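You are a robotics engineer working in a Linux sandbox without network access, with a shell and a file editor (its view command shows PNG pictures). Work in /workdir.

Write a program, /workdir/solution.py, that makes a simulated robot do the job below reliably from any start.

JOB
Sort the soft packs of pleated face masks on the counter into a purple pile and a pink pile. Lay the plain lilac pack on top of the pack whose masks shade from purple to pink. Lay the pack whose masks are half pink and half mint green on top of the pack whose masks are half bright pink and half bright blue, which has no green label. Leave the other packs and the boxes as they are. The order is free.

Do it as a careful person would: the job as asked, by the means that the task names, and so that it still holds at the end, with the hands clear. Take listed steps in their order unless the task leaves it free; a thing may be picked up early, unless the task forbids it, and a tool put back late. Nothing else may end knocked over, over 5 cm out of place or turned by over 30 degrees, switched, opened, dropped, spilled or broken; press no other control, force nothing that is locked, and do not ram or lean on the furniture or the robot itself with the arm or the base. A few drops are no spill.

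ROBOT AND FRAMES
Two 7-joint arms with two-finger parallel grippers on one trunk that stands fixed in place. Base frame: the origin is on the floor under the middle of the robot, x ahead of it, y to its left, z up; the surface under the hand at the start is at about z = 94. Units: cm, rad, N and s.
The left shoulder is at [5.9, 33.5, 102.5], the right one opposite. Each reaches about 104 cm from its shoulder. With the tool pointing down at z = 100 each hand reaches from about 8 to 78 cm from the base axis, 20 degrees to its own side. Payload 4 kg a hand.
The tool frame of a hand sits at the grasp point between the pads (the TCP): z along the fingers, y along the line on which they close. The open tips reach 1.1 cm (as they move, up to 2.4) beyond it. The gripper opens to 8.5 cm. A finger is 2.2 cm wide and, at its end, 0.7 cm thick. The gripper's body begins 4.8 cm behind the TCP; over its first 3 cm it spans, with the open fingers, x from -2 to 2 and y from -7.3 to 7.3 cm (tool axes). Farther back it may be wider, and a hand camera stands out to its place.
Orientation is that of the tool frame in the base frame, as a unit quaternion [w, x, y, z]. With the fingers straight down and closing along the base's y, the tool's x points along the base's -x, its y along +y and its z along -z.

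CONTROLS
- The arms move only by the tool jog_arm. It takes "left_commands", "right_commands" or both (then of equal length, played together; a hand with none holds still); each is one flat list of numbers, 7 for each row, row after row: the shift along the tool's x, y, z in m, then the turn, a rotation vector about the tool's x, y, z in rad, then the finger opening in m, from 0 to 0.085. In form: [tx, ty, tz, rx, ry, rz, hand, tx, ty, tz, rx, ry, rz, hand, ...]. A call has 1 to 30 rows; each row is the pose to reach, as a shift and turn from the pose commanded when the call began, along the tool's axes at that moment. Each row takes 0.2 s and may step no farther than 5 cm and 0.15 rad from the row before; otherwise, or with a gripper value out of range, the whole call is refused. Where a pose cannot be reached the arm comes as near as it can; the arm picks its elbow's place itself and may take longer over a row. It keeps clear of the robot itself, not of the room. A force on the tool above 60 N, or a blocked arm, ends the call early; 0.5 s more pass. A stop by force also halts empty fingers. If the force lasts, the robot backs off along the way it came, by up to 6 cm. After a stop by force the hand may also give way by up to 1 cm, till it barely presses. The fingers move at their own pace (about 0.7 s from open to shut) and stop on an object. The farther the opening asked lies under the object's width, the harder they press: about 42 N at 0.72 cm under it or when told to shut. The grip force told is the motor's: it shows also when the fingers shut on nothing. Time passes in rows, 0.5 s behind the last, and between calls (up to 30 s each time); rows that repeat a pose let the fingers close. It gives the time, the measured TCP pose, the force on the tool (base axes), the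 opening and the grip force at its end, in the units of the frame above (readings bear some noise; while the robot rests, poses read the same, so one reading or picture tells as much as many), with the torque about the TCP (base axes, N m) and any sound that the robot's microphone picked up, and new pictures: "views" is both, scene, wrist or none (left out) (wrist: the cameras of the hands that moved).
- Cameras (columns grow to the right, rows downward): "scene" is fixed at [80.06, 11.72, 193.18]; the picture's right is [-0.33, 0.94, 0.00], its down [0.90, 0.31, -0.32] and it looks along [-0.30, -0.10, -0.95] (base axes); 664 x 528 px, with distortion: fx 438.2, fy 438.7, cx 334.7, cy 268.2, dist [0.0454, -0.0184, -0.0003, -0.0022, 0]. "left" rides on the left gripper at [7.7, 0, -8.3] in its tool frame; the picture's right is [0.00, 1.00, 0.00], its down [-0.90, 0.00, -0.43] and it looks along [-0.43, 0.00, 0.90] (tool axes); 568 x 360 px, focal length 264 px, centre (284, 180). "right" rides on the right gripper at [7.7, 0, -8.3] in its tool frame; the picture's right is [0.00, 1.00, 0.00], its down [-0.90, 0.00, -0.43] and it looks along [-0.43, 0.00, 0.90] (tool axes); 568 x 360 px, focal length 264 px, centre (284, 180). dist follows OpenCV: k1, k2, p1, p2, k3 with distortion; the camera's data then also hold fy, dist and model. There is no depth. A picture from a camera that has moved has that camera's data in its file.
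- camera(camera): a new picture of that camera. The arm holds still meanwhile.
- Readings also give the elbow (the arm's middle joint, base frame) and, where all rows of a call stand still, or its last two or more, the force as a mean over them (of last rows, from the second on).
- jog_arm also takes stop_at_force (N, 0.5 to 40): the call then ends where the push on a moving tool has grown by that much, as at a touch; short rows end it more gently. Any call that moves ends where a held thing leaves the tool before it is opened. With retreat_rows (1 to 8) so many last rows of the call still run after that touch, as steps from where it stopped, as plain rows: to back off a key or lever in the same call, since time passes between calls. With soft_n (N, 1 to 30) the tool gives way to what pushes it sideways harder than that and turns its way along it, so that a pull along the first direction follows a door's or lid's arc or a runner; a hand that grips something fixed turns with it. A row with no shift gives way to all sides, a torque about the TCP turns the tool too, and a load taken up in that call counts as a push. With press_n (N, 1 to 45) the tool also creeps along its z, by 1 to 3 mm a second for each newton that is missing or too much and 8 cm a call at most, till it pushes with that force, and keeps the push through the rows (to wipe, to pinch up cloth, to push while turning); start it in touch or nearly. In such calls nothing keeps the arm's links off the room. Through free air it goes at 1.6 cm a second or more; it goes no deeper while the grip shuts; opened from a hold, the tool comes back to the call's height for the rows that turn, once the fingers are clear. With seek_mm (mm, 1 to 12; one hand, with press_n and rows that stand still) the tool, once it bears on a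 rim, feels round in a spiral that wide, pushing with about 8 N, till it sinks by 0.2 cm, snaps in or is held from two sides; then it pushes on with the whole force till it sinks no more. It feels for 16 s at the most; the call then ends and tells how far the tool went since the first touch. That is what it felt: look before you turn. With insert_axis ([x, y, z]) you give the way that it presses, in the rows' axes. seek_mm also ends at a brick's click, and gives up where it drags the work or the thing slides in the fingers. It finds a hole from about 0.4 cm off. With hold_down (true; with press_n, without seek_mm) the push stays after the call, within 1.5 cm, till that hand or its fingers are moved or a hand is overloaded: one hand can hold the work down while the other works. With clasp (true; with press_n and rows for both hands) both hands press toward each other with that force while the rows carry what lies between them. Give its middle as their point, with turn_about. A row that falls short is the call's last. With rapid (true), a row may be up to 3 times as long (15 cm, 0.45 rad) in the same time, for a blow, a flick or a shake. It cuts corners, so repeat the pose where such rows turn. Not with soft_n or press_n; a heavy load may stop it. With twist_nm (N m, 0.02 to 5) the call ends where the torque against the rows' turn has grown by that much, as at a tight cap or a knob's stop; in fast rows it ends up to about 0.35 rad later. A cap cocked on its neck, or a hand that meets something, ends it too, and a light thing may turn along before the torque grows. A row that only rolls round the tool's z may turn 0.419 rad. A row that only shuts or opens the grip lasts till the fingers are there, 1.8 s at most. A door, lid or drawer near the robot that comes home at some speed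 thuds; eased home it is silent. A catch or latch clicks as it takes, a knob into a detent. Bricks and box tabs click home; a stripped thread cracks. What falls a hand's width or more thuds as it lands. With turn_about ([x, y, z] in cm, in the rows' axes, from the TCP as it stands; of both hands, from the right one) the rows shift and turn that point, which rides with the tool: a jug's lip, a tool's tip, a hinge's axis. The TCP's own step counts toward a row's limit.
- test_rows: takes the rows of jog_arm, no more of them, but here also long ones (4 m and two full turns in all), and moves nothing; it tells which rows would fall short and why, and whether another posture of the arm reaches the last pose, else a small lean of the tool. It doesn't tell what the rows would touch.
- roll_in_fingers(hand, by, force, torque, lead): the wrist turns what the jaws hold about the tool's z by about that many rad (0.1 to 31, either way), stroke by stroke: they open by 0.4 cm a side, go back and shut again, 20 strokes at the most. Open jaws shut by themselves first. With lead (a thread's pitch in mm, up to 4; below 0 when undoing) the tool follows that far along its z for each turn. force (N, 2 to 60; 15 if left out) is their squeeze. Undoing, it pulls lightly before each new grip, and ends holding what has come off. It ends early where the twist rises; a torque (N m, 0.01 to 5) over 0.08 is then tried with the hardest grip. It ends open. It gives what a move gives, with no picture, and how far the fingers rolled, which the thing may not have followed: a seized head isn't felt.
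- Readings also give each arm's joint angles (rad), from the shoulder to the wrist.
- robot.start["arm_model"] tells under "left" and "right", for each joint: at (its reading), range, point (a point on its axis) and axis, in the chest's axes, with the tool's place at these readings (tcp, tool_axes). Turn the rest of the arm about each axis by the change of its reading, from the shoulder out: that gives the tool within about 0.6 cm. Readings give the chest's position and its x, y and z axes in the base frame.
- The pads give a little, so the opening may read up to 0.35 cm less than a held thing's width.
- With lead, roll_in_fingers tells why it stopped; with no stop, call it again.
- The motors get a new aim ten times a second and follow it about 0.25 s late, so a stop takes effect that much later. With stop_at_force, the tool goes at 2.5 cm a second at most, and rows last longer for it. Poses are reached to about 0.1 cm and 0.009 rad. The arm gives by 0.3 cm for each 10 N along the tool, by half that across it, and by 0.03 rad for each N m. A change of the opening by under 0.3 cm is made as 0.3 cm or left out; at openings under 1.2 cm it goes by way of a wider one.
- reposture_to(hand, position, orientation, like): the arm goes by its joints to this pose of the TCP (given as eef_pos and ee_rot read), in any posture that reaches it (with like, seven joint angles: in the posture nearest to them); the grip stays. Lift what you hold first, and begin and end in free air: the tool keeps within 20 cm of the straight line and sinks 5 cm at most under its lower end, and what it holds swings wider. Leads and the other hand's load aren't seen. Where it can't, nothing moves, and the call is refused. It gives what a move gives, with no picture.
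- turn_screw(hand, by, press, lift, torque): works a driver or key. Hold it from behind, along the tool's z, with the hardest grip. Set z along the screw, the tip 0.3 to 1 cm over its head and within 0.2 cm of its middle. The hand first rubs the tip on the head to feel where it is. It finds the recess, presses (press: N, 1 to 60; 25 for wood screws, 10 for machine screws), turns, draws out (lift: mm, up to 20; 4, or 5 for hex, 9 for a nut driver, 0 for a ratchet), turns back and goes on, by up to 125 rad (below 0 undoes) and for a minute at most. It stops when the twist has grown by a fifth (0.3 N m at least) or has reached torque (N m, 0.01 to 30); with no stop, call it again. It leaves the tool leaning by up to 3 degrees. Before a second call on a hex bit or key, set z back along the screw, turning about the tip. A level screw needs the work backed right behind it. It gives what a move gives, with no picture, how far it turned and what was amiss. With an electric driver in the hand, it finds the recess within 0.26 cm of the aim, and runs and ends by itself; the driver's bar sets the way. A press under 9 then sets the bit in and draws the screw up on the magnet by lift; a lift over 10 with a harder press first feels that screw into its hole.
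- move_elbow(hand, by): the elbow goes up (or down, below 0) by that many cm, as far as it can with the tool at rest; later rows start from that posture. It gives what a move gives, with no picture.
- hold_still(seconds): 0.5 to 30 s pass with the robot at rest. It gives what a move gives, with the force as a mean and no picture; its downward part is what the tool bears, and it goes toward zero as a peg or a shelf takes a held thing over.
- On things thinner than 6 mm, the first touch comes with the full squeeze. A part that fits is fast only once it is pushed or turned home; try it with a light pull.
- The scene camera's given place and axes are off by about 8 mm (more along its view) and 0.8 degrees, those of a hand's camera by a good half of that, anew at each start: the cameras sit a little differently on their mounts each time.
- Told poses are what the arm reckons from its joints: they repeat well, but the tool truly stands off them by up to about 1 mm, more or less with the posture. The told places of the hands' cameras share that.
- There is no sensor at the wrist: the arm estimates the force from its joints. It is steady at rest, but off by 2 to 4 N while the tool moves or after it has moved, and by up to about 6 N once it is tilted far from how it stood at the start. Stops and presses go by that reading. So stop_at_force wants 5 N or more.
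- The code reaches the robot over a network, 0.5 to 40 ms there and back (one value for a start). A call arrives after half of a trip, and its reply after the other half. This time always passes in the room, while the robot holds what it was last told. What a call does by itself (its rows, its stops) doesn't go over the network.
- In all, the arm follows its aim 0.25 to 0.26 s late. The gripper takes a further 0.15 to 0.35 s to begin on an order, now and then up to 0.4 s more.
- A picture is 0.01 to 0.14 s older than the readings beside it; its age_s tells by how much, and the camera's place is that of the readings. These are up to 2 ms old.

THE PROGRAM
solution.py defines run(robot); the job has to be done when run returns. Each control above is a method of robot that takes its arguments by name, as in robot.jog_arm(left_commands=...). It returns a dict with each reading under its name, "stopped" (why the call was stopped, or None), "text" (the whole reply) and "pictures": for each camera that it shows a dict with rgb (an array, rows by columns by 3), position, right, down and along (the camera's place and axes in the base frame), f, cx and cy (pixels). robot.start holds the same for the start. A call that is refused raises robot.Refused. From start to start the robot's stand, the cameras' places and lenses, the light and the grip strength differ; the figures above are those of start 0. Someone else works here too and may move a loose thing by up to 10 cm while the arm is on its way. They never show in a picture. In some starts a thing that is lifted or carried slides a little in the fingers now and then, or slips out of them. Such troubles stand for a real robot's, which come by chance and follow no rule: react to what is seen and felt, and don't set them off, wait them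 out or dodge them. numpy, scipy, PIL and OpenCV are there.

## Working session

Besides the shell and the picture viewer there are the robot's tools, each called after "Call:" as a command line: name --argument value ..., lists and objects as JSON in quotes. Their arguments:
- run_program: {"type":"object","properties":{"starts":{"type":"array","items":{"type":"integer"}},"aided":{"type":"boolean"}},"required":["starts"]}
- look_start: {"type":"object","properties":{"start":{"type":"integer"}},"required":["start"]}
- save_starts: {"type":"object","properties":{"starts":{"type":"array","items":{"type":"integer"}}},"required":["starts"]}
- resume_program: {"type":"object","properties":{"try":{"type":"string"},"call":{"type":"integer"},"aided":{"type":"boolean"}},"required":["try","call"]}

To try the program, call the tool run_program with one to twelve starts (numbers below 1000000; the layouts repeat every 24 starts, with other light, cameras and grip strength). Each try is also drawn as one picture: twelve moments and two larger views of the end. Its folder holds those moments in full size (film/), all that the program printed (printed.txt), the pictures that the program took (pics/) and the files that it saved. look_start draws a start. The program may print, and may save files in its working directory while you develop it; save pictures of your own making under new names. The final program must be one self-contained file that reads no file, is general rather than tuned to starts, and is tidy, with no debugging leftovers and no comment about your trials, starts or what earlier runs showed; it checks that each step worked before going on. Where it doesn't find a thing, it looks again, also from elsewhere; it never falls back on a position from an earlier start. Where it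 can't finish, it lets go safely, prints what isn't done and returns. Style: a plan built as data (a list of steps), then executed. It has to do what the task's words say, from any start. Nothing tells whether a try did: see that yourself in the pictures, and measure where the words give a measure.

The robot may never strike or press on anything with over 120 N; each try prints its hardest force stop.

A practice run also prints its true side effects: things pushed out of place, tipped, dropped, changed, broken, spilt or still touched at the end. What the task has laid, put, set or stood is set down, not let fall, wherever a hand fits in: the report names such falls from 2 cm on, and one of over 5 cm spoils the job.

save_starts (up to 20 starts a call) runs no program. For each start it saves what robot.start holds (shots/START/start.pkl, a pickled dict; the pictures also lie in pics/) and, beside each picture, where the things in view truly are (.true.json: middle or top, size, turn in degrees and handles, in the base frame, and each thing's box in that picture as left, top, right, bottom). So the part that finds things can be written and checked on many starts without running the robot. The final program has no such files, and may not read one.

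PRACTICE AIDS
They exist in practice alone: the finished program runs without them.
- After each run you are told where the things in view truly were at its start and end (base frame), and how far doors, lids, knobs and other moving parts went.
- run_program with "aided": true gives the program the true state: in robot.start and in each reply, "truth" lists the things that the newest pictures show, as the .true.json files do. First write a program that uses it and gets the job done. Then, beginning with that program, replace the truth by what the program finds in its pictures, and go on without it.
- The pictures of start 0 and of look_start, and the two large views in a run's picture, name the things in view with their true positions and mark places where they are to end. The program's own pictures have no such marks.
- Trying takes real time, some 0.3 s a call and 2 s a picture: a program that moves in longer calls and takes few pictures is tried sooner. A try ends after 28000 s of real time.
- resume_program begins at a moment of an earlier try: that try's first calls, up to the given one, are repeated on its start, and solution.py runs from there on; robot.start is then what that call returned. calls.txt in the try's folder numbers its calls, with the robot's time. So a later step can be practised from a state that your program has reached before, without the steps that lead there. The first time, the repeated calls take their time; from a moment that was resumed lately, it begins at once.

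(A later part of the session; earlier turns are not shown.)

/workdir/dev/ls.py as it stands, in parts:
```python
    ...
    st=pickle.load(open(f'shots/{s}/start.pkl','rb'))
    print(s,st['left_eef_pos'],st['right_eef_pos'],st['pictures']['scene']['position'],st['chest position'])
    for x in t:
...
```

View /workdir/dev/m0.png

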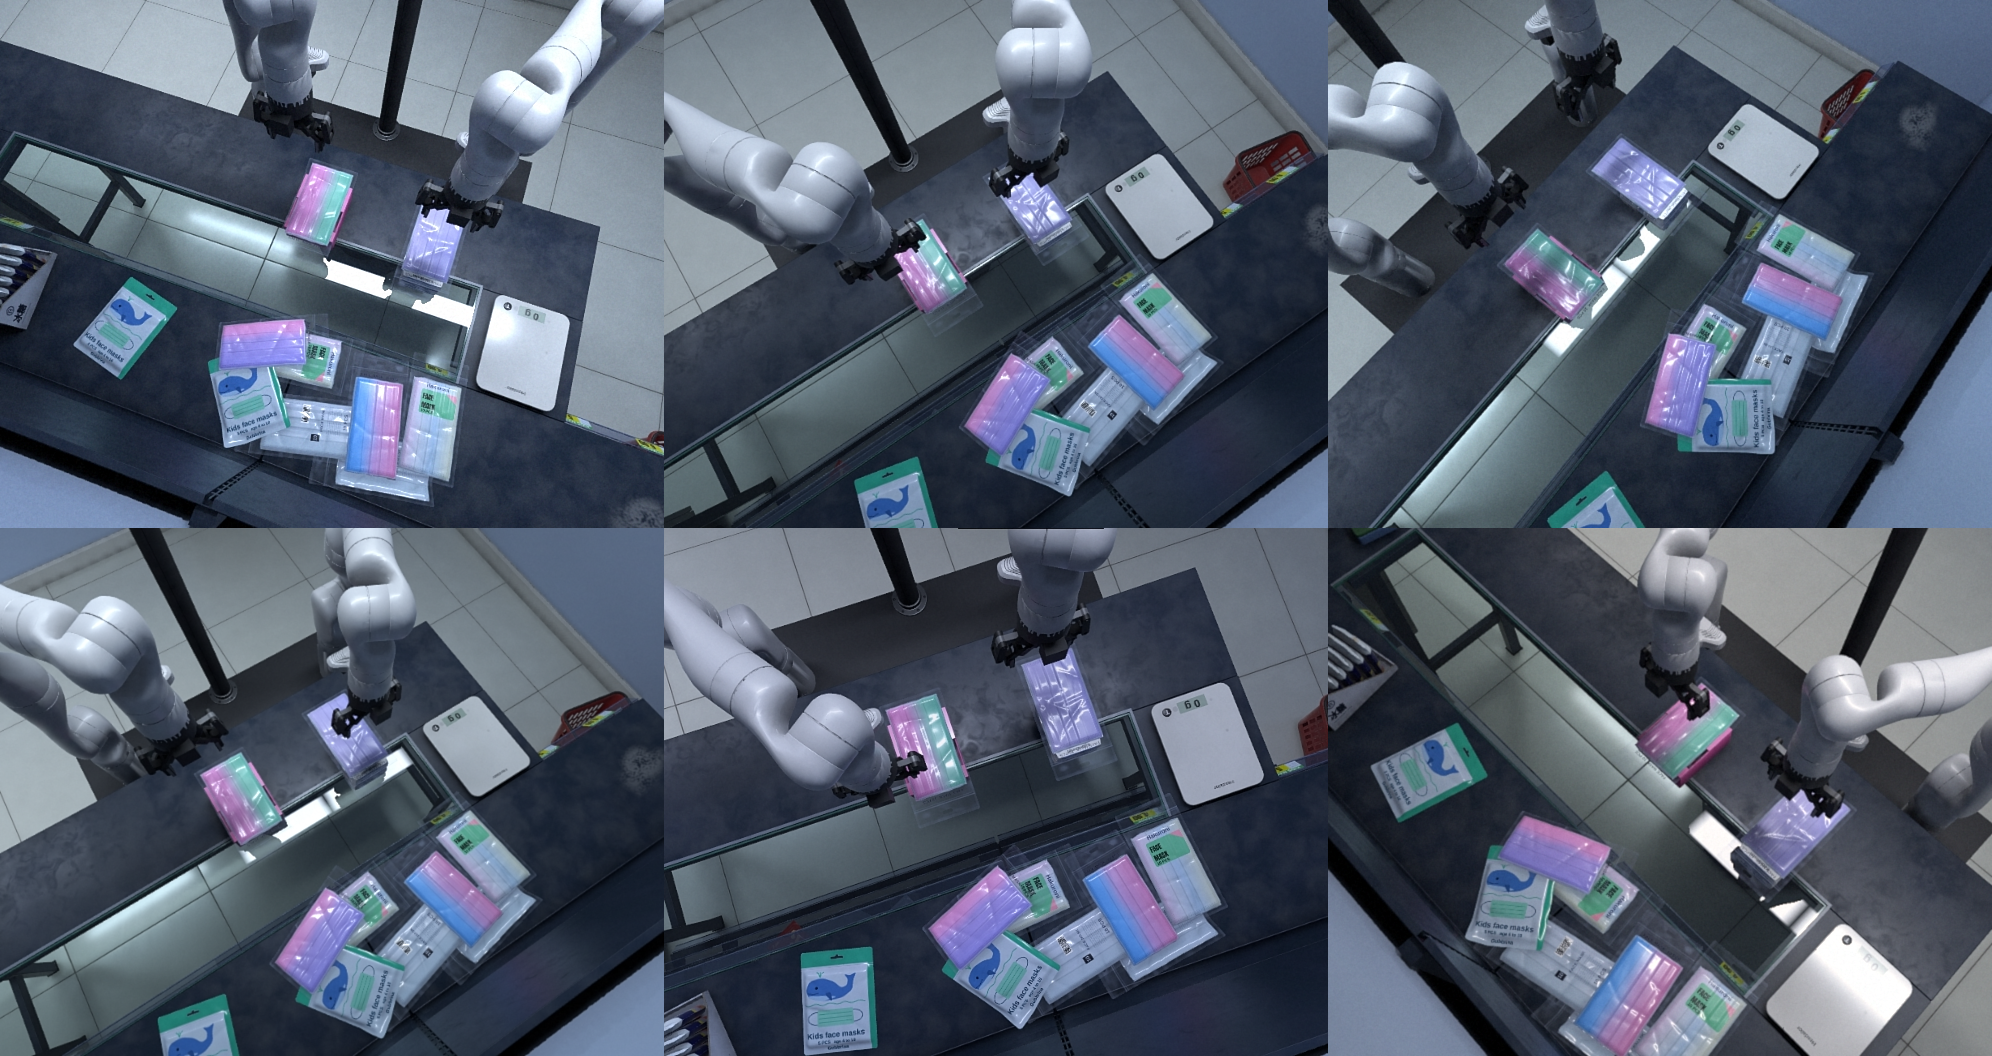

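View /workdir/dev/m1.png

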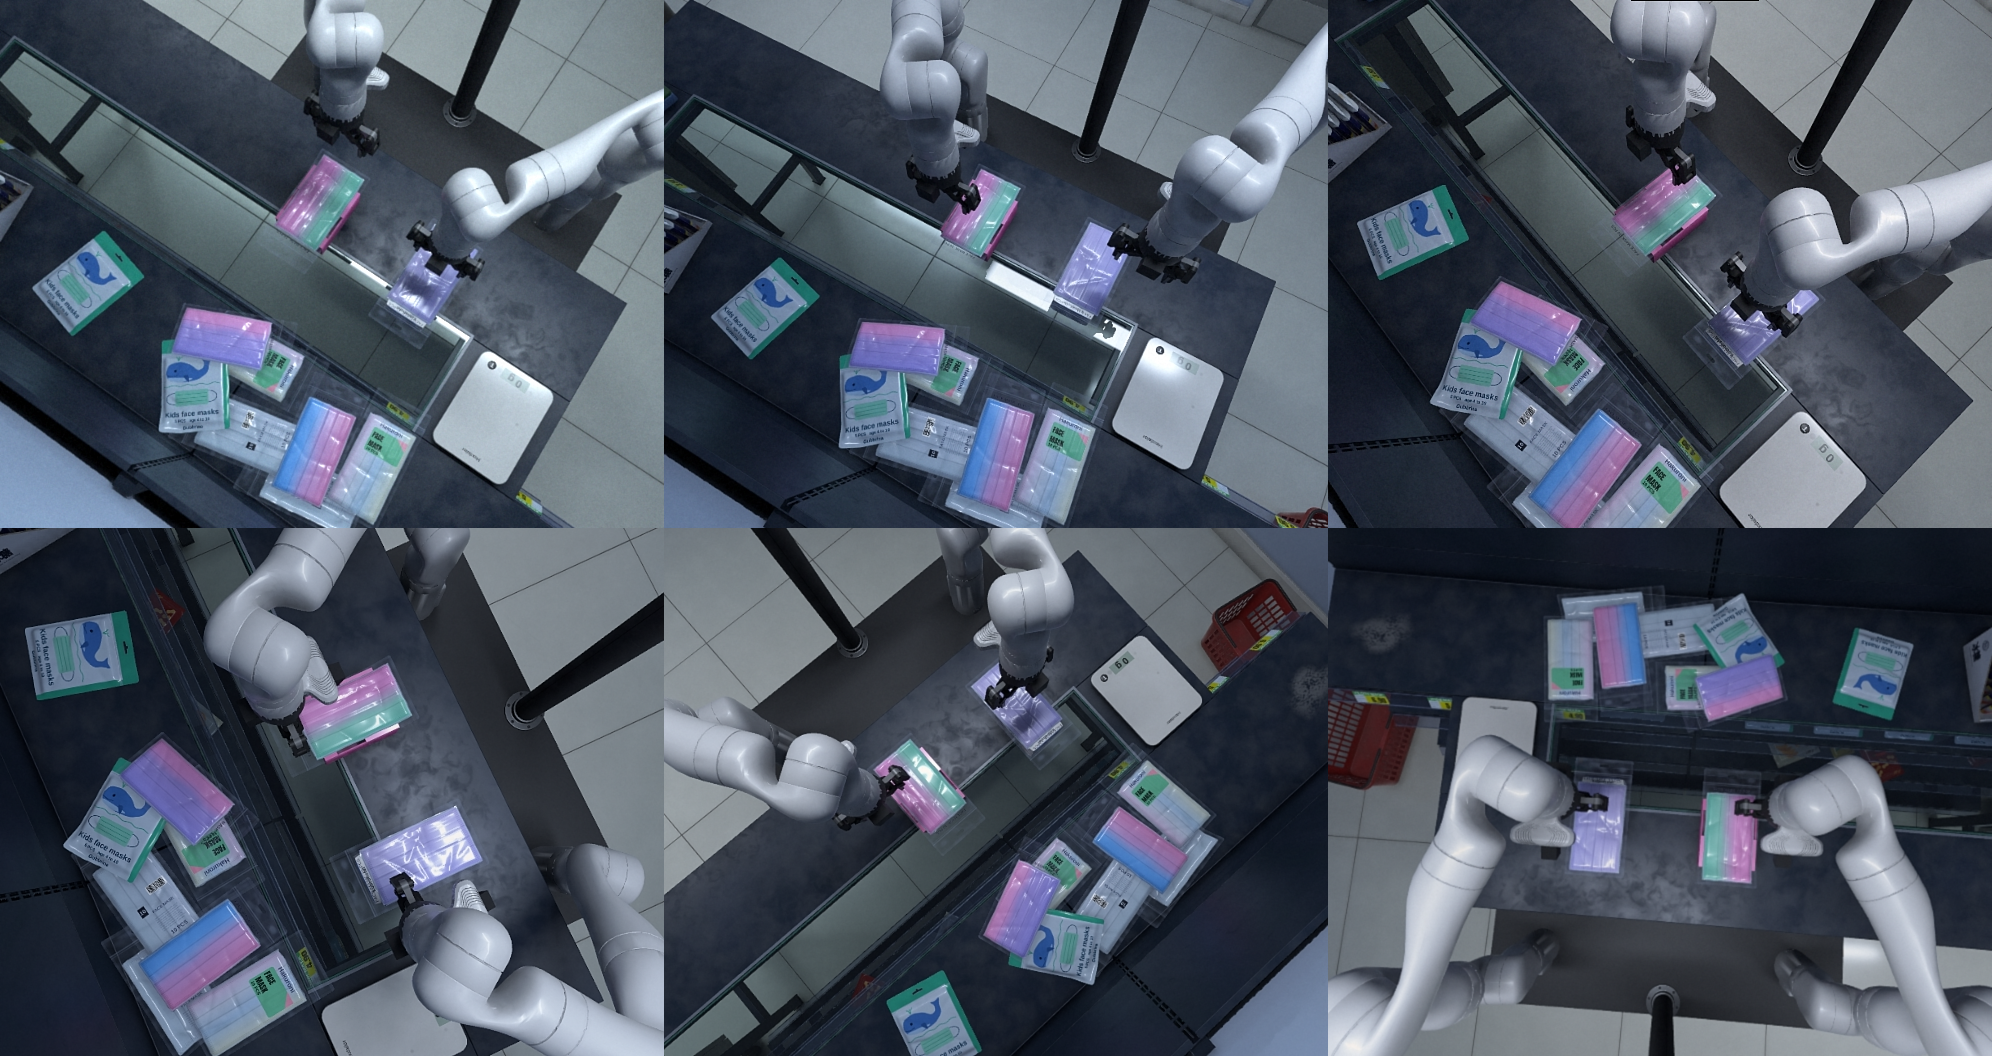

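```bash
cd /workdir; cat > dev/v.py <<'E'
import cv2,numpy as np
ims=[cv2.imread(f'shots/{s}/pics/000_{h}.png') for s,h in [(2,'left'),(2,'right'),(12,'left'),(12,'right'),(8,'left'),(8,'right')]]
m=np.vstack([np.hstack(ims[i:i+2]) for i in (0,2,4)])
cv2.imwrite('dev/v.png',cv2.resize(m,None,fx=1.3,fy=1.3,interpolation=cv2.INTER_CUBIC))
E
python3 dev/v.py; python3 - <<'E'
import json
seen={}
for s in range(40):
  for c in ('scene','left','right'):
    t=json.load(open(f'/workdir/shots/{s}/pics/000_{c}.true.json'))['things']
    if s%4==0:
      for x in t:
        seen[(x['name'],tuple(round(v) for v in x['centre']))]=x
for k,x in sorted(seen.items()): print({a:b for a,b in x.items() if a!='box'})
E
```

```text
{'name': 'berry chew bar', 'centre': [38.0, -6.0, 95.2], 'size': [2.2, 9.0, 1.6], 'yaw': -1.0, 'tilt': 0, 'foot_top_z': [94.4, 96.0]}
{'name': 'berry chew bar', 'centre': [40.5, -6.0, 95.2], 'size': [2.2, 9.0, 1.6], 'yaw': 0.0, 'tilt': 0, 'foot_top_z': [94.4, 96.0]}
{'name': 'berry chew bar', 'centre': [43.0, -6.0, 95.2], 'size': [2.2, 9.0, 1.6], 'yaw': 1.0, 'tilt': 0, 'foot_top_z': [94.4, 96.0]}
{'name': 'green-label mask pack', 'centre': [72.0, 2.9, 95.5], 'size': [12.5, 25.0, 1.1], 'yaw': 6.0, 'tilt': 5, 'foot_top_z': [93.9, 97.1]}
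{'name': 'green-label mask pack', 'centre': [74.4, 32.8, 95.2], 'size': [12.5, 25.0, 1.1], 'yaw': 95.0, 'tilt': 4, 'foot_top_z': [93.8, 96.6]}
{'name': 'kids mask pack', 'centre': [83.2, -6.2, 96.4], 'size': [14.1, 19.2, 2.5], 'yaw': 128.0, 'tilt': 6, 'foot_top_z': [93.9, 98.9]}
{'name': 'kitchen scale', 'centre': [54.5, 48.0, 94.9], 'size': [17.0, 22.0, 1.8], 'yaw': -90.0, 'tilt': 0, 'foot_top_z': [94.0, 95.8]}
{'name': 'kitchen scale tare button', 'centre': [45.9, 42.5, 95.9], 'handles': [[45.9, 42.5, 96.1]], 'moves': 'slides', 'axis': [0.0, 0.0, -1.0], 'now': -0.0, 'shut_open': [0.0, 0.2]}
{'name': 'lilac mask pack', 'centre': [40.0, 22.0, 101.3], 'size': [12.5, 25.0, 1.1], 'yaw': -90.0, 'tilt': 0, 'foot_top_z': [100.8, 101.9]}
{'name': 'pink and blue mask pack', 'centre': [78.2, 21.3, 96.0], 'size': [12.5, 25.0, 1.1], 'yaw': 101.0, 'tilt': 7, 'foot_top_z': [93.8, 98.1]}
{'name': 'pink and green mask pack', 'centre': [40.1, -6.0, 100.5], 'size': [12.5, 24.8, 1.9], 'yaw': -90.0, 'tilt': 0, 'foot_top_z': [99.5, 101.4]}
{'name': 'pink sweets box', 'centre': [38.5, -6.0, 96.7], 'size': [14.6, 12.0, 5.5], 'yaw': 0.0, 'tilt': 0, 'foot_top_z': [94.0, 99.5]}
{'name': 'purple and pink mask pack', 'centre': [71.6, -4.8, 96.2], 'size': [12.5, 25.0, 1.9], 'yaw': 23.0, 'tilt': 10, 'foot_top_z': [94.0, 98.4]}
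{'name': 'soap box', 'centre': [38.5, 22.0, 95.7], 'size': [9.2, 6.2, 3.4], 'yaw': -90.0, 'tilt': 0, 'foot_top_z': [94.0, 97.4]}
{'name': 'soap box', 'centre': [38.5, 22.0, 99.1], 'size': [9.2, 6.2, 3.4], 'yaw': -90.0, 'tilt': 0, 'foot_top_z': [97.4, 100.8]}
{'name': 'soap box', 'centre': [45.5, 22.0, 95.7], 'size': [9.2, 6.2, 3.4], 'yaw': -90.0, 'tilt': 0, 'foot_top_z': [94.0, 97.4]}
{'name': 'soap box', 'centre': [45.5, 22.0, 99.1], 'size': [9.2, 6.2, 3.4], 'yaw': -90.0, 'tilt': 0, 'foot_top_z': [97.4, 100.8]}
```

View /workdir/dev/v.png

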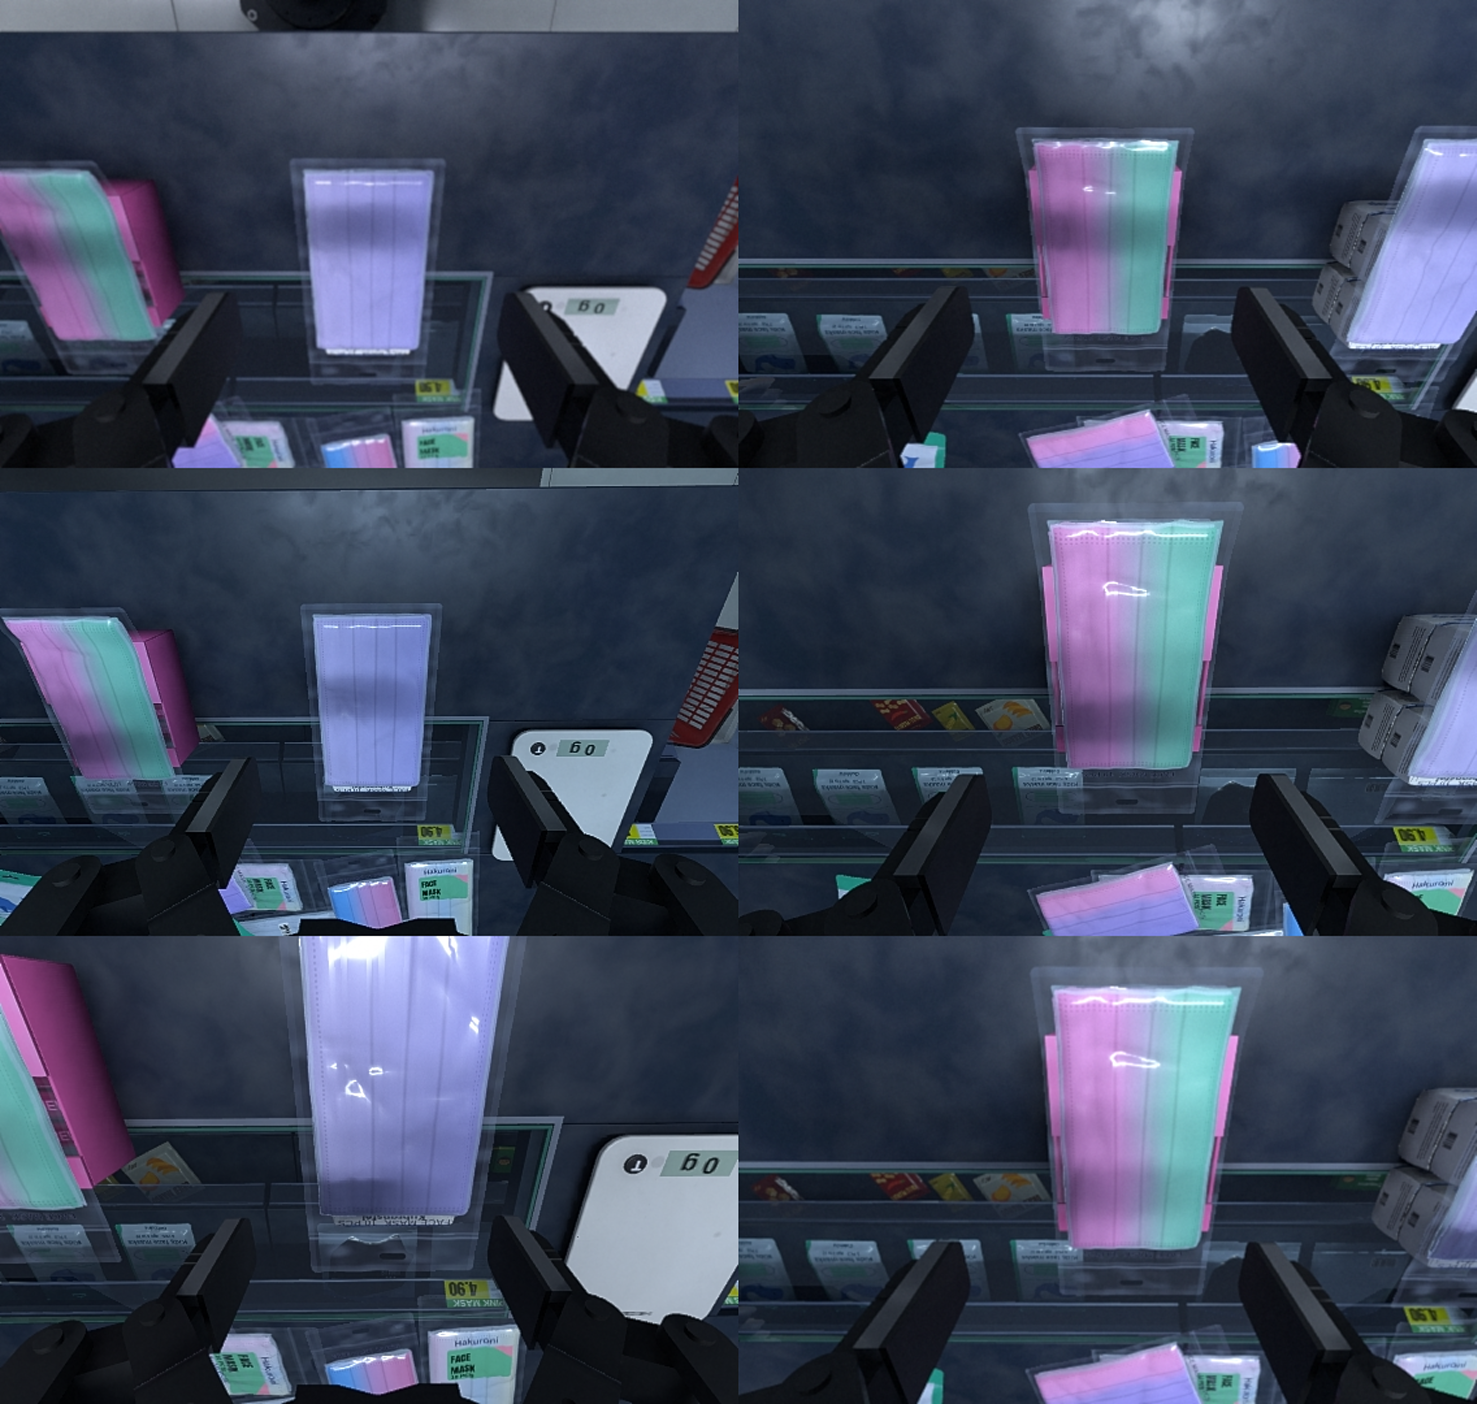

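```bash
cd /workdir; cat > dev/kin.py <<'E'
import numpy as np,pickle
from scipy.spatial.transform import Rotation as Rot
from scipy.optimize import least_squares
def rotm(a,t):
    K=np.array([[0,-a[2],a[1]],[a[2],0,-a[0]],[-a[1],a[0],0]])
    return np.eye(3)+np.sin(t)*K+(1-np.cos(t))*K@K
class Arm:
    def __init__(s,st,h):
        m=st['arm_model'][h]
        s.at=np.array(m['at']);s.rng=np.array(m['range']);c=np.array(st['chest position'])
        s.pt=np.array(m['point'])+c;s.ax=np.array(m['axis']);s.ax/=np.linalg.norm(s.ax,axis=1)[:,None]
        s.tcp=np.array(m['tcp'])+c;s.R=np.array(m['tool_axes']).T
    def fk(s,q):
        R=np.eye(3);t=np.zeros(3);P=[];A=[]
        for i in range(7):
            P.append(R@s.pt[i]+t);A.append(R@s.ax[i])
            Ri=rotm(s.ax[i],q[i]-s.at[i]);t=t+R@(s.pt[i]-Ri@s.pt[i]);R=R@Ri
        return R@s.tcp+t,R@s.R,np.array(P),np.array(A)
    def ik(s,p,R,q0,margin=0.05,it=60):
        q=np.array(q0,float)
        for _ in range(it):
            pp,RR,P,A=s.fk(q)
            e=np.r_[p-pp,30*Rot.from_matrix(R@RR.T).as_rotvec()]
            if np.linalg.norm(e)<0.02:break
            J=np.vstack([np.cross(A,pp-P).T,30*A.T])
            d=J.T@np.linalg.solve(J@J.T+4*np.eye(6),e)
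            d*=min(1,0.4/abs(d).max())
            q=np.clip(q+d,s.rng[:,0]+margin,s.rng[:,1]-margin)
        return q,np.linalg.norm(e)
def side(yaw,pitch,up):
    yaw,pitch=np.radians([yaw,pitch])
    z=np.array([np.cos(yaw)*np.cos(pitch),np.sin(yaw)*np.cos(pitch),-np.sin(pitch)])
    y=up*np.array([np.cos(yaw)*np.sin(pitch),np.sin(yaw)*np.sin(pitch),np.cos(pitch)])
    return np.c_[np.cross(y,z),y,z]
if __name__=='__main__':
    np.set_printoptions(precision=2,suppress=True,linewidth=170)
    st=pickle.load(open('shots/0/start.pkl','rb'))
    rs=np.random.RandomState(0)
    for h in('left','right'):
        a=Arm(st,h);print(h,a.fk(np.zeros(7))[0]);print(a.fk(np.zeros(7))[2])
    for name,p in(('lilac0',[31,22,101.3]),('lilac1',[26,17,101.3]),('pg0',[30,-6,101]),('pg1',[25,-11,101])):
      for h in('left','right'):
        a=Arm(st,h)
        out=[]
        for yaw in range(-90,91,15):
            best=None
            for k in range(8):
                q,e=a.ik(np.array(p,float),side(yaw,8,1),rs.uniform(a.rng[:,0],a.rng[:,1])*0.7)
                if e<0.1:
                    m=np.minimum(q-a.rng[:,0],a.rng[:,1]-q)[[1,3,5]].min()
                    if a.fk(q)[2][3][2]>100 and(best is None or m>best):best=m
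            out.append(f'{yaw}:{"-" if best is None else round(best,2)}')
        print(name,h,' '.join(out))
E
python3 dev/kin.py
```

```text
left [  6.    32.9  206.94]
[[  6.01  33.02  89.64]
 [  6.01  33.55 102.48]
 [  6.01  34.19 123.51]
 [  6.01  33.56 144.56]
 [  6.01  32.92 165.4 ]
 [  6.01  32.91 175.99]
 [  6.    32.89 192.74]]
right [  6.01 -32.84 206.94]
[[  6.01 -32.98  89.64]
 [  6.01 -33.52 102.48]
 [  6.01 -34.15 123.52]
 [  6.01 -33.52 144.56]
 [  6.01 -32.88 165.4 ]
 [  6.01 -32.86 175.99]
 [  6.01 -32.84 192.74]]
lilac0 left -90:0.25 -75:0.05 -60:- -45:- -30:- -15:- 0:- 15:- 30:0.09 45:0.3 60:0.5 75:0.63 90:0.46
lilac0 right -90:- -75:- -60:- -45:- -30:0.26 -15:0.66 0:0.84 15:0.79 30:0.53 45:0.32 60:0.21 75:0.23 90:0.35
lilac1 left -90:- -75:- -60:- -45:- -30:- -15:- 0:- 15:0.08 30:0.28 45:0.46 60:0.63 75:0.47 90:0.21
lilac1 right -90:- -75:- -60:- -45:- -30:0.38 -15:0.77 0:0.82 15:0.64 30:0.38 45:0.16 60:- 75:- 90:0.14
pg0 left -90:0.05 -75:- -60:- -45:- -30:- -15:0.26 0:0.52 15:0.79 30:0.66 45:0.43 60:0.08 75:- 90:-
pg0 right -90:- -75:0.19 -60:0.42 -45:0.05 -30:0.62 -15:0.38 0:0.14 15:- 30:- 45:- 60:- 75:- 90:-
pg1 left -90:- -75:- -60:- -45:- -30:0.2 -15:0.45 0:0.73 15:0.84 30:0.53 45:0.16 60:- 75:- 90:-
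pg1 right -90:0.08 -75:0.29 -60:0.42 -45:0.61 -30:0.47 -15:0.27 0:0.05 15:- 30:- 45:- 60:- 75:- 90:-
```

```bash
cd /workdir; cat > dev/cam.py <<'E'
import numpy as np,pickle,cv2
def load(s): return pickle.load(open(f'/workdir/shots/{s}/start.pkl','rb'))
def K(p): return np.array([[p['f'],0,p['cx']],[0,p.get('fy',p['f']),p['cy']],[0,0,1.]])
def ray(p,uv):
    n=cv2.undistortPoints(np.array(uv,float).reshape(-1,1,2),K(p),np.array(p.get('dist',[0]*5),float)).reshape(-1,2)
    d=np.c_[n,np.ones(len(n))]@np.array([p['right'],p['down'],p['along']])
    return d/np.linalg.norm(d,axis=1)[:,None]
def proj(p,P):
    c=(np.asarray(P,float).reshape(-1,3)-p['position'])@np.array([p['right'],p['down'],p['along']]).T
    x,y=c[:,0]/c[:,2],c[:,1]/c[:,2];k1,k2,p1,p2,k3=p.get('dist',[0]*5);r=x*x+y*y
    g=1+k1*r+k2*r*r+k3*r**3
    return np.c_[(x*g+2*p1*x*y+p2*(r+2*x*x))*p['f']+p['cx'],(y*g+p1*(r+2*y*y)+2*p2*x*y)*p.get('fy',p['f'])+p['cy']]
def tri(obs):
    A=0;b=0
    for p,uv in obs:
        d=ray(p,uv)[0];M=np.eye(3)-np.outer(d,d);A=A+M;b=b+M@np.array(p['position'])
    return np.linalg.solve(A,b)
def atz(p,uv,z):
    d=ray(p,uv);return p['position']+d*((z-p['position'][2])/d[:,2])[:,None]
def ortho(p,z,x0=-10,x1=110,y0=-65,y1=65,k=6):
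    X,Y=np.meshgrid(np.arange(x1,x0,-1/k),np.arange(y1,y0,-1/k),indexing='ij')
    uv=proj(p,np.c_[X.ravel(),Y.ravel(),np.full(X.size,z)]).reshape(X.shape+(2,)).astype(np.float32)
    return cv2.remap(p['rgb'],uv,None,cv2.INTER_CUBIC)
if __name__=='__main__':
    P={s:load(s)['pictures']['scene'] for s in range(12)}
    b=tri([(P[0],(386,131)),(P[1],(902-664,160)),(P[4],(909-664,602-528)),(P[9],(523,711-528)),(P[11],(1662-1328,1000-528))]);print(b)
    for z in (80,100,120,140,160): print(z,proj(P[0],[b[0],b[1],z]),proj(P[9],[b[0],b[1],z]))
    im=ortho(P[0],94).copy()
    for x in range(-10,111,10):cv2.line(im,(0,(110-x)*6),(780,(110-x)*6),(255,255,0),1);cv2.putText(im,str(x),(0,(110-x)*6),0,.4,(255,0,0))
    for y in range(-60,61,10):cv2.line(im,((65-y)*6,0),((65-y)*6,720),(255,255,0),1);cv2.putText(im,str(y),((65-y)*6,10),0,.4,(255,0,0))
    b=cv2.resize(load(23)['pictures']['scene']['rgb'],(905,720),interpolation=cv2.INTER_CUBIC)
    cv2.imwrite('dev/v.png',np.hstack([im,b])[...,::-1])
E
python3 dev/cam.py
```

```text
[-3.369993   -0.20943075 76.62837434]
80 [[388.1103888  126.81444057]] [[527.50907654 177.76402383]]
100 [[397.11015193  78.46160369]] [[566.6876323  151.07752001]]
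120 [[409.81225922  10.12731924]] [[625.99760115 110.67404657]]
140 [[428.99701626 -93.53582237]] [[726.13376154  42.39982193]]
160 [[ 460.0758866  -264.17527929]] [[925.370831   -94.10644338]]
```

View /workdir/dev/v.png

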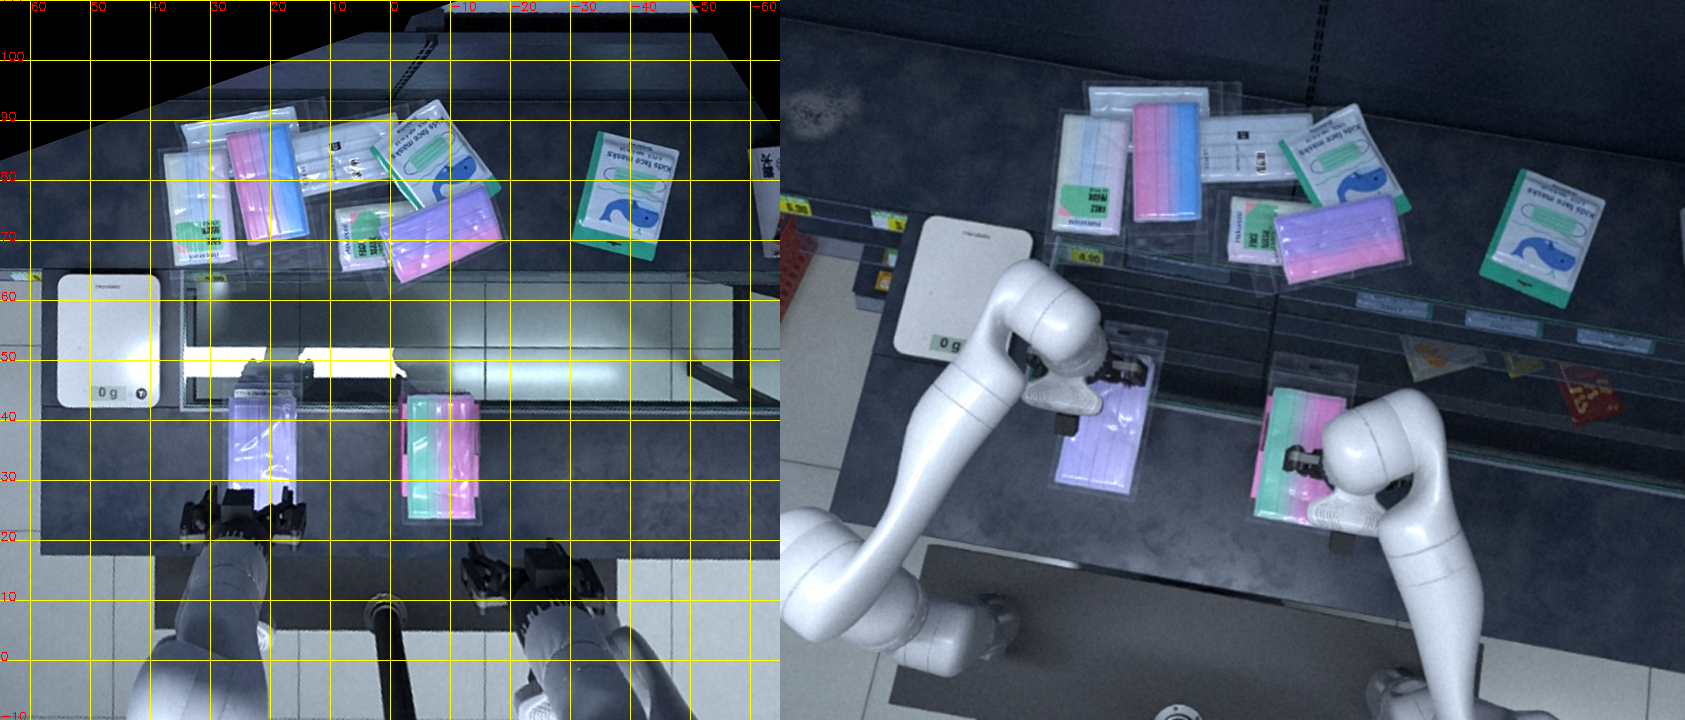

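```bash
cd /workdir; cat > dev/lib.py <<'E'
import numpy as np, pickle
from scipy.spatial.transform import Rotation as Rot, Slerp
np.set_printoptions(precision=2,suppress=True,linewidth=170)
def side(yaw,pitch,up):
    yaw,pitch=np.radians([yaw,pitch])
    z=np.array([np.cos(yaw)*np.cos(pitch),np.sin(yaw)*np.cos(pitch),-np.sin(pitch)])
    y=up*np.array([np.cos(yaw)*np.sin(pitch),np.sin(yaw)*np.sin(pitch),np.cos(pitch)])
    return np.c_[np.cross(y,z),y,z]
DOWN=np.diag([-1.,1,-1])
class B:
    def __init__(s,robot):
        s.r=robot;s.last=robot.start;s.op={h:min(8.5,robot.start[h+'_opening']) for h in('left','right')}
    def pose(s,h):
        w,x,y,z=s.last[h+'_ee_rot'];return np.array(s.last[h+'_eef_pos']),Rot.from_quat([x,y,z,w]).as_matrix()
    def rep(s,h,tag=''):
        L=s.last
        print(tag,'t',L['time'],h,L[h+'_eef_pos'],'F',L[h+'_wrist_force'],'op',L[h+'_opening'],'g',L[h+'_grasp_force'],'q',L[h+'_joint angles'],'el',L[h+'_elbow'],'STOP' if L['stopped'] else '',L['stopped'] or '')
        for l in L['text'].split('\n'):
            if not l.startswith(('time','left_','right_','chest')):print('     |',l[:300])
    def truth(s,names=('lilac','pink and green')):
        for t in s.last.get('truth',[]):
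            if any(n in t['name'] for n in names):print('     T',t['name'],t['centre'],t['size'],t['yaw'],t['tilt'],t['foot_top_z'])
    def rows(s,h,wps,step=4,turn=.13):
        p0,R0=s.pose(h);p,R=p0,R0;o=s.op[h];rows=[]
        for P,Q,O in wps:
            P=np.array(P,float);O=o if O is None else O
            rv=Rot.from_matrix(R.T@Q).as_rotvec()
            n=max(1,int(np.ceil(max(np.linalg.norm(P-p)/step,np.linalg.norm(rv)/turn))))
            for i in range(1,n+1):
                f=i/n
                rows.append(list(R0.T@(p+f*(P-p)-p0)/100)+list(Rot.from_matrix(R0.T@R@Rot.from_rotvec(rv*f).as_matrix()).as_rotvec())+[O/100])
            p,R,o=P,Q,O
        return rows,o
    def go(s,h,wps,tag='',step=4,turn=.13,**k):
        rows,o=s.rows(h,wps,step,turn);s.op[h]=o
        s.last=s.r.jog_arm(**{h+'_commands':[float(v) for r in rows for v in r]},**k);s.rep(h,tag);s.truth()
    def repo(s,h,p,R,like=None,tag=''):
        x,y,z,w=Rot.from_matrix(R).as_quat()
        try:
            k={} if like is None else {'like':[float(v) for v in like]}
            s.last=s.r.reposture_to(hand=h,position=[float(v) for v in p],orientation=[float(w),float(x),float(y),float(z)],**k);s.rep(h,'repo '+tag);return True
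        except s.r.Refused as e:
            print('refused',tag,e);return False
    def pic(s,c):
        r=s.r.camera(camera=c);s.last={**s.last,**r};s.truth();return r['pictures'][c]
E
cat > dev/e1.py <<'E'
def run(robot):
    b=B(robot)
    b.go('left',[([38,45,125],DOWN,None)])
    b.go('right',[([45,-30,120],DOWN,None)])
    b.repo('right',[45,-26,112],side(75,25,1))
    b.go('right',[([45,-22,101.5],side(75,12,1),3.0)],views='both')
    print(b.last['text']);print(b.last.keys())
    rows,_=b.rows('right',[([30,-8,110],side(5,30,1),3.0),([30,-6,101],side(5,30,1),3.0),([30,-6,101],side(5,10,1),3.0)],8,.25)
    r=robot.test_rows(right_commands=[float(v) for r in rows for v in r]);print(r)
    b.go('right',[([45,-26,115],side(75,25,1),0.0)])
    b.repo('left',[45,42,115],side(-80,25,-1))
    b.go('left',[([45,37,104],side(-80,12,-1),None)],views='both')
    b.go('left',[([45,37,118],side(-80,12,-1),None),([45,-2,121],side(-90,12,-1),None)],views='both')
    b.go('right',[([50,-22,118],side(10,25,1),0.0)],views='both')
    r=robot.camera(camera='left');print(r['text'],r.keys())
    b.go('right',[([50,-22,118],side(10,25,1),4.5)]*4)
    b.pic('left')
    b.go('right',[([50,-22,118],side(10,25,1),8.5)]*4)
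    b.pic('left')
E
cat dev/lib.py dev/e1.py > solution.py
```

```text
(no output)
```

Call:
run_program --starts '[0]' --aided true

```text
start 0: the program ran to its end; ended at 27 s after 15 calls; force stops 0; side effects: none; picture: runs/003_start0/film.png
truly, at the start (base frame, cm): lilac mask pack middle [40.0, 22.0, 101.3], turned -90.0 degrees; purple and pink mask pack middle [71.6, -4.8, 96.2], turned 23.0 degrees; pink and green mask pack middle [40.1, -6.0, 100.5], turned -90.0 degrees; pink and blue mask pack middle [78.2, 21.3, 96.0], turned 101.0 degrees; soap box middle [38.5, 22.0, 99.1], turned -90.0 degrees; soap box middle [45.5, 22.0, 99.1], turned -90.0 degrees; soap box middle [38.5, 22.0, 95.7], turned -90.0 degrees; soap box middle [45.5, 22.0, 95.7], turned -90.0 degrees; pink sweets box middle [38.5, -6.0, 96.7], turned 0.0 degrees; berry chew bar middle [38.0, -6.0, 95.2], turned -1.0 degrees; berry chew bar middle [40.5, -6.0, 95.2], turned 0.0 degrees; berry chew bar middle [43.0, -6.0, 95.2], turned 1.0 degrees; kitchen scale tare button middle [45.9, 42.5, 95.9], slid to -0.0 (shut 0.0, open 0.2); kitchen scale middle [54.5, 48.0, 94.9], turned -90.0 degrees; green-label mask pack middle [74.4, 32.8, 95.2], turned 95.0 degrees; green-label mask pack middle [72.0, 3.0, 95.5], turned 6.0 degrees
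truly, at the end (base frame, cm): lilac mask pack middle [40.0, 22.0, 101.3], turned -90.0 degrees; purple and pink mask pack middle [71.6, -4.8, 96.2], turned 23.0 degrees; pink and green mask pack middle [40.1, -6.0, 100.5], turned -90.0 degrees; pink and blue mask pack middle [78.2, 21.3, 96.0], turned 101.0 degrees; pink sweets box middle [38.5, -6.0, 96.7], turned 0.0 degrees; soap box middle [45.5, 22.0, 99.1], turned -90.0 degrees; soap box middle [45.5, 22.0, 95.7], turned -90.0 degrees; green-label mask pack middle [72.0, 3.0, 95.5], turned 6.0 degrees; kids mask pack middle [78.7, -37.8, 94.6], turned 76.0 degrees; kids mask pack middle [83.2, -6.2, 96.4], turned 128.0 degrees
truly, parts that move: kitchen scale tare button slides from 0 (shut) to 2 (open) mm: -0 at the start, -0 to -0 on the way, -0 at the end
 g 0.0 q [-1.456, 1.033, -1.573, 1.389, -0.08, 1.489, 2.995] el [8.9, 68.71, 124.49]  
 t 17.7 left [45.02, 36.92, 104.02] F [-2.1, -1.2, 0.7] op 8.51 g 0.0 q [-1.436, 1.581, -1.796, 1.705, 0.3, 1.196, 2.815] el [10.3, 74.91, 102.61]  
     | left joints allow a turn about the tool's z of: [1.047, -6.283]
     T lilac mask pack [40.0, 22.0, 101.3] [12.5, 25.0, 1.1] -90.0 0 [100.8, 101.9]
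     T pink and green mask pack [40.1, -6.0, 100.5] [12.5, 24.8, 1.9] -90.0 0 [99.5, 101.4]
 t 21.0 left [44.87, -2.07, 120.9] F [-2.7, -1.8, 2.2] op 8.51 g 0.2 q [-0.688, 1.052, -1.801, 1.766, 0.103, 0.515, 2.501] el [33.2, 56.99, 123.8]  
     | left joints allow a turn about the tool's z of: [1.396, -6.283]
     T lilac mask pack [40.0, 22.0, 101.3] [12.5, 25.0, 1.1] -90.0 0 [100.8, 101.9]
     T pink and green mask pack [40.1, -6.0, 100.5] [12.5, 24.8, 1.9] -90.0 0 [99.5, 101.4]
 t 23.9 right [50.02, -22.11, 117.99] F [0.3, 0.9, 2.0] op 0.0 g 29.5 q [-0.038, -0.288, -0.271, 2.229, 0.208, 0.061, 1.272] el [-6.1, -33.08, 142.8]  
     | right joints allow a turn about the tool's z of: [5.934, -2.967]
     T lilac mask pack [40.0, 22.0, 101.3] [12.5, 25.0, 1.1] -90.0 0 [100.8, 101.9]
     T pink and green mask pack [40.1, -6.0, 100.5] [12.5, 24.8, 1.9] -90.0 0 [99.5, 101.4]
taken dict_keys(['stopped', 'text', 'taken', 'truth', 'pictures'])
 t 25.3 right [49.96, -21.9, 118.01] F [1.6, 0.9, 1.9] op 4.52 g 0.1 q [-0.005, -0.288, -0.244, 2.229, 0.208, 0.063, 1.279] el [-6.09, -33.51, 142.78]  
     | right joints allow a turn about the tool's z of: [5.934, -2.967]
     T lilac mask pack [40.0, 22.0, 101.3] [12.5, 25.0, 1.1] -90.0 0 [100.8, 101.9]
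     T pink and green mask pack [40.1, -6.0, 100.5] [12.5, 24.8, 1.9] -90.0 0 [99.5, 101.4]
     T lilac mask pack [40.0, 22.0, 101.3] [12.5, 25.0, 1.1] -90.0 0 [100.8, 101.9]
     T pink and green mask pack [40.1, -6.0, 100.5] [12.5, 24.8, 1.9] -90.0 0 [99.5, 101.4]
 t 26.6 right [49.97, -22.01, 117.99] F [1.4, 1.6, 1.4] op 8.51 g 0.1 q [-0.066, -0.291, -0.297, 2.238, 0.213, 0.044, 1.267] el [-6.31, -32.8, 142.71]  
     | right joints allow a turn about the tool's z of: [5.934, -2.967]
     T lilac mask pack [40.0, 22.0, 101.3] [12.5, 25.0, 1.1] -90.0 0 [100.8, 101.9]
     T pink and green mask pack [40.1, -6.0, 100.5] [12.5, 24.8, 1.9] -90.0 0 [99.5, 101.4]
     T lilac mask pack [40.0, 22.0, 101.3] [12.5, 25.0, 1.1] -90.0 0 [100.8, 101.9]
     T pink and green mask pack [40.1, -6.0, 100.5] [12.5, 24.8, 1.9] -90.0 0 [99.5, 101.4]
```

```bash
cd /workdir; ls runs/003_start0 runs/003_start0/pics; grep -v "     T " runs/003_start0/printed.txt | head -40 | cut -c1-900; cat > dev/mont.py <<'E'
import cv2,numpy as np,sys
def mont(fs,cols=3,scale=1.0,out='/workdir/dev/v.png'):
    ims=[cv2.imread(f) if isinstance(f,str) else f for f in fs]
    for f,i in zip(fs,ims):
        if isinstance(f,str):cv2.putText(i,f.split('/')[-1][:-4],(3,14),0,.5,(0,255,255),1)
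    H=max(i.shape[0] for i in ims);W=max(i.shape[1] for i in ims)
    ims=[cv2.copyMakeBorder(i,0,H-i.shape[0],0,W-i.shape[1],0) for i in ims]
    while len(ims)%cols:ims.append(np.zeros_like(ims[0]))
    m=np.vstack([np.hstack(ims[i:i+cols]) for i in range(0,len(ims),cols)])
    cv2.imwrite(out,cv2.resize(m,None,fx=scale,fy=scale,interpolation=cv2.INTER_AREA if scale<1 else cv2.INTER_CUBIC))
if __name__=='__main__':mont(sys.argv[3:],int(sys.argv[1]),float(sys.argv[2]))
E
python3 dev/mont.py 3 1.1 $(ls runs/003_start0/pics/*{left,right}.png | grep -v 000_ | sort)
```

```text
runs/003_start0:
calls.txt
film
film.png
pics
printed.txt
solution.py

runs/003_start0/pics:
000_left.json
000_left.png
000_right.json
000_right.png
000_scene.json
000_scene.png
006_right.json
006_right.png
006_scene.json
006_scene.png
010_left.json
010_left.png
010_scene.json
010_scene.png
011_left.json
011_left.png
011_scene.json
011_scene.png
012_right.json
012_right.png
012_scene.json
012_scene.png
013_left.json
013_left.png
015_left.json
015_left.png
017_left.json
017_left.png
 t 3.3 left [38.05, 44.91, 124.97] F [-0.4, -1.6, 0.3] op 8.51 g 0.1 q [-1.222, 0.389, -1.515, 1.044, 0.438, 2.033, 3.058] el [10.2, 47.91, 141.58]  
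     | left joints allow a turn about the tool's z of: [0.0, -6.283]
 t 5.2 right [45.02, -30.0, 119.99] F [-0.6, -0.5, -0.9] op 8.51 g 0.0 q [0.044, 0.206, -0.037, 1.133, 0.005, 1.805, 3.063] el [14.59, -33.21, 143.7]  
     | right joints allow a turn about the tool's z of: [6.283, 0.0]
repo  t 10.3 right [45.02, -25.98, 111.94] F [-1.6, 0.4, 3.6] op 8.51 g 0.0 q [1.765, -1.271, 1.126, 1.922, 0.403, 0.949, 2.34] el [14.61, -72.09, 115.51]  
 t 11.9 right [44.9, -21.98, 101.55] F [-0.7, -0.1, 2.9] op 3.04 g 0.0 q [1.794, -1.618, 1.361, 2.168, 0.606, 0.635, 2.454] el [16.3, -73.79, 101.11]  
     | right joints allow a turn about the tool's z of: [6.283, -1.222]
time: 11.9
left_eef_pos: [38.06, 44.89, 124.97]
left_ee_rot: [0.0, 0.0, 1.0, 0.0]
left_wrist_force: [-0.2, -1.1, 0.5]
left_torque: [0.03, 0.04, 0.08]
left_opening: 8.51
left_grasp_force: 0.0
left_joint angles: [-1.222, 0.389, -1.515, 1.044, 0.436, 2.033, 3.058]
left_elbow: [10.2, 47.8, 141.6]
right_eef_pos: [44.9, -21.98, 101.55]
right_ee_rot: [0.079, 0.103, 0.77, 0.624]
right_wrist_force: [-0.7, -0.1, 2.9]
right_torque: [-0.39, -0.21, -0.38]
right_opening: 3.04
right_grasp_force: 0.0
right_joint angles: [1.794, -1.618, 1.361, 2.168, 0.606, 0.635, 2.454]
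right_elbow: [16.3, -73.79, 101.11]
right joints allow a turn about the tool's z of: [6.283, -1.222]
chest position: [0.01, 0.02, 102.48]
chest axes: [[1.0, 0.0, 0.0], [0.0, 1.0, 0.0], [0.0, 0.0, 1.0]]
dict_keys(['stopped', 'text', 'time', 'left_eef_pos', 'left_ee_rot', 'left_wrist_force', 'left_torque', 'left_opening', 'left_grasp_force', 'left_joint angles', 'left_elbow', 'right_eef_pos', 'right_ee_rot', 'right_wrist_force', 'right_torque', 'right_opening', 'right_grasp_force', 'right_joint angles', 'right_elbow', "right joints allow a turn about the tool's z of", 'chest position', 'chest axes', 'truth', 'pictures'])
{'stopped': None, 'text': 'right hand would fall short: row 2, 3, 4, 5, 6, 7, 8, 9, 10 (row 2: joint 4 at its end (1 is at the shoulder); short by 2.2 cm and 0.122 rad; another posture of the arm reaches the last pose)', 'right hand would fall short': 'row 2, 3, 4, 5, 6, 7, 8, 9, 10 (row 2: joint 4 at its end (1 is at the shoulder); short by 2.2 cm and 0.122 rad; another posture of the arm reaches the last pose)', 'truth': [{'name': 'lilac mask pack', 'centre': [40.0, 22.0, 101.3], 'size': [12.5, 25.0, 1.1], 'yaw': -90.0, 'tilt': 0, 'foot_top_z': [100.8, 101.9]}, {'name': 'purple and pink mask pack', 'centre': [71.6, -4.8, 96.2], 'size': [12.5, 25.0, 1.9], 'yaw': 23.0, 'tilt': 10, 'foot_top_z': [94.0, 98.4]}, {'name': 'pink and green mask pack', 'centre': [40.1, -6.0, 100.5], 'size': [12.5, 24.8, 1.9], 'yaw': -90.0, 'tilt': 0, 'foot_top_z': [99.5, 101.4]}, {'name': 'pink and blue mask pa
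 t 13.3 right [44.98, -26.02, 115.01] F [-1.7, -0.6, 2.4] op 0.0 g 30.1 q [1.77, -1.227, 1.075, 1.862, 0.374, 0.995, 2.306] el [14.62, -71.51, 117.22]  
     | right joints allow a turn about the tool's z of: [6.283, -1.571]
repo  t 16.4 left [45.02, 42.03, 114.98] F [-1.3, -0.1, 1.3] op 8.51 g 0.0 q [-1.456, 1.033, -1.573, 1.389, -0.08, 1.489, 2.995] el [8.9, 68.71, 124.49]  
 t 17.7 left [45.02, 36.92, 104.02] F [-2.1, -1.2, 0.7] op 8.51 g 0.0 q [-1.436, 1.581, -1.796, 1.705, 0.3, 1.196, 2.815] el [10.3, 74.91, 102.61]  
     | left joints allow a turn about the tool's z of: [1.047, -6.283]
 t 21.0 left [44.87, -2.07, 120.9] F [-2.7, -1.8, 2.2] op 8.51 g 0.2 q [-0.688, 1.052, -1.801, 1.766, 0.103, 0.515, 2.501] el [33.2, 56.99, 123.8]  
     | left joints allow a turn about the tool's z of: [1.396, -6.283]
 t 23.9 right [50.02, -22.11, 117.99] F [0.3, 0.9, 2.0] op 0.0 g 29.5 q [-0.038, -0.288, -0.271, 2.229, 0.208, 0.061, 1.272] el [-6.1, -33.08, 142.8]  
     | right joints allow a turn about the tool's z of: [5.934, -2.967]
taken dict_keys(['stopped', 'text', 'taken', 'truth', 'pictures'])
 t 25.3 right [49.96, -21.9, 118.01] F [1.6, 0.9, 1.9] op 4.52 g 0.1 q [-0.005, -0.288, -0.244, 2.229, 0.208, 0.063, 1.279] el [-6.09, -33.51, 142.78]  
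```

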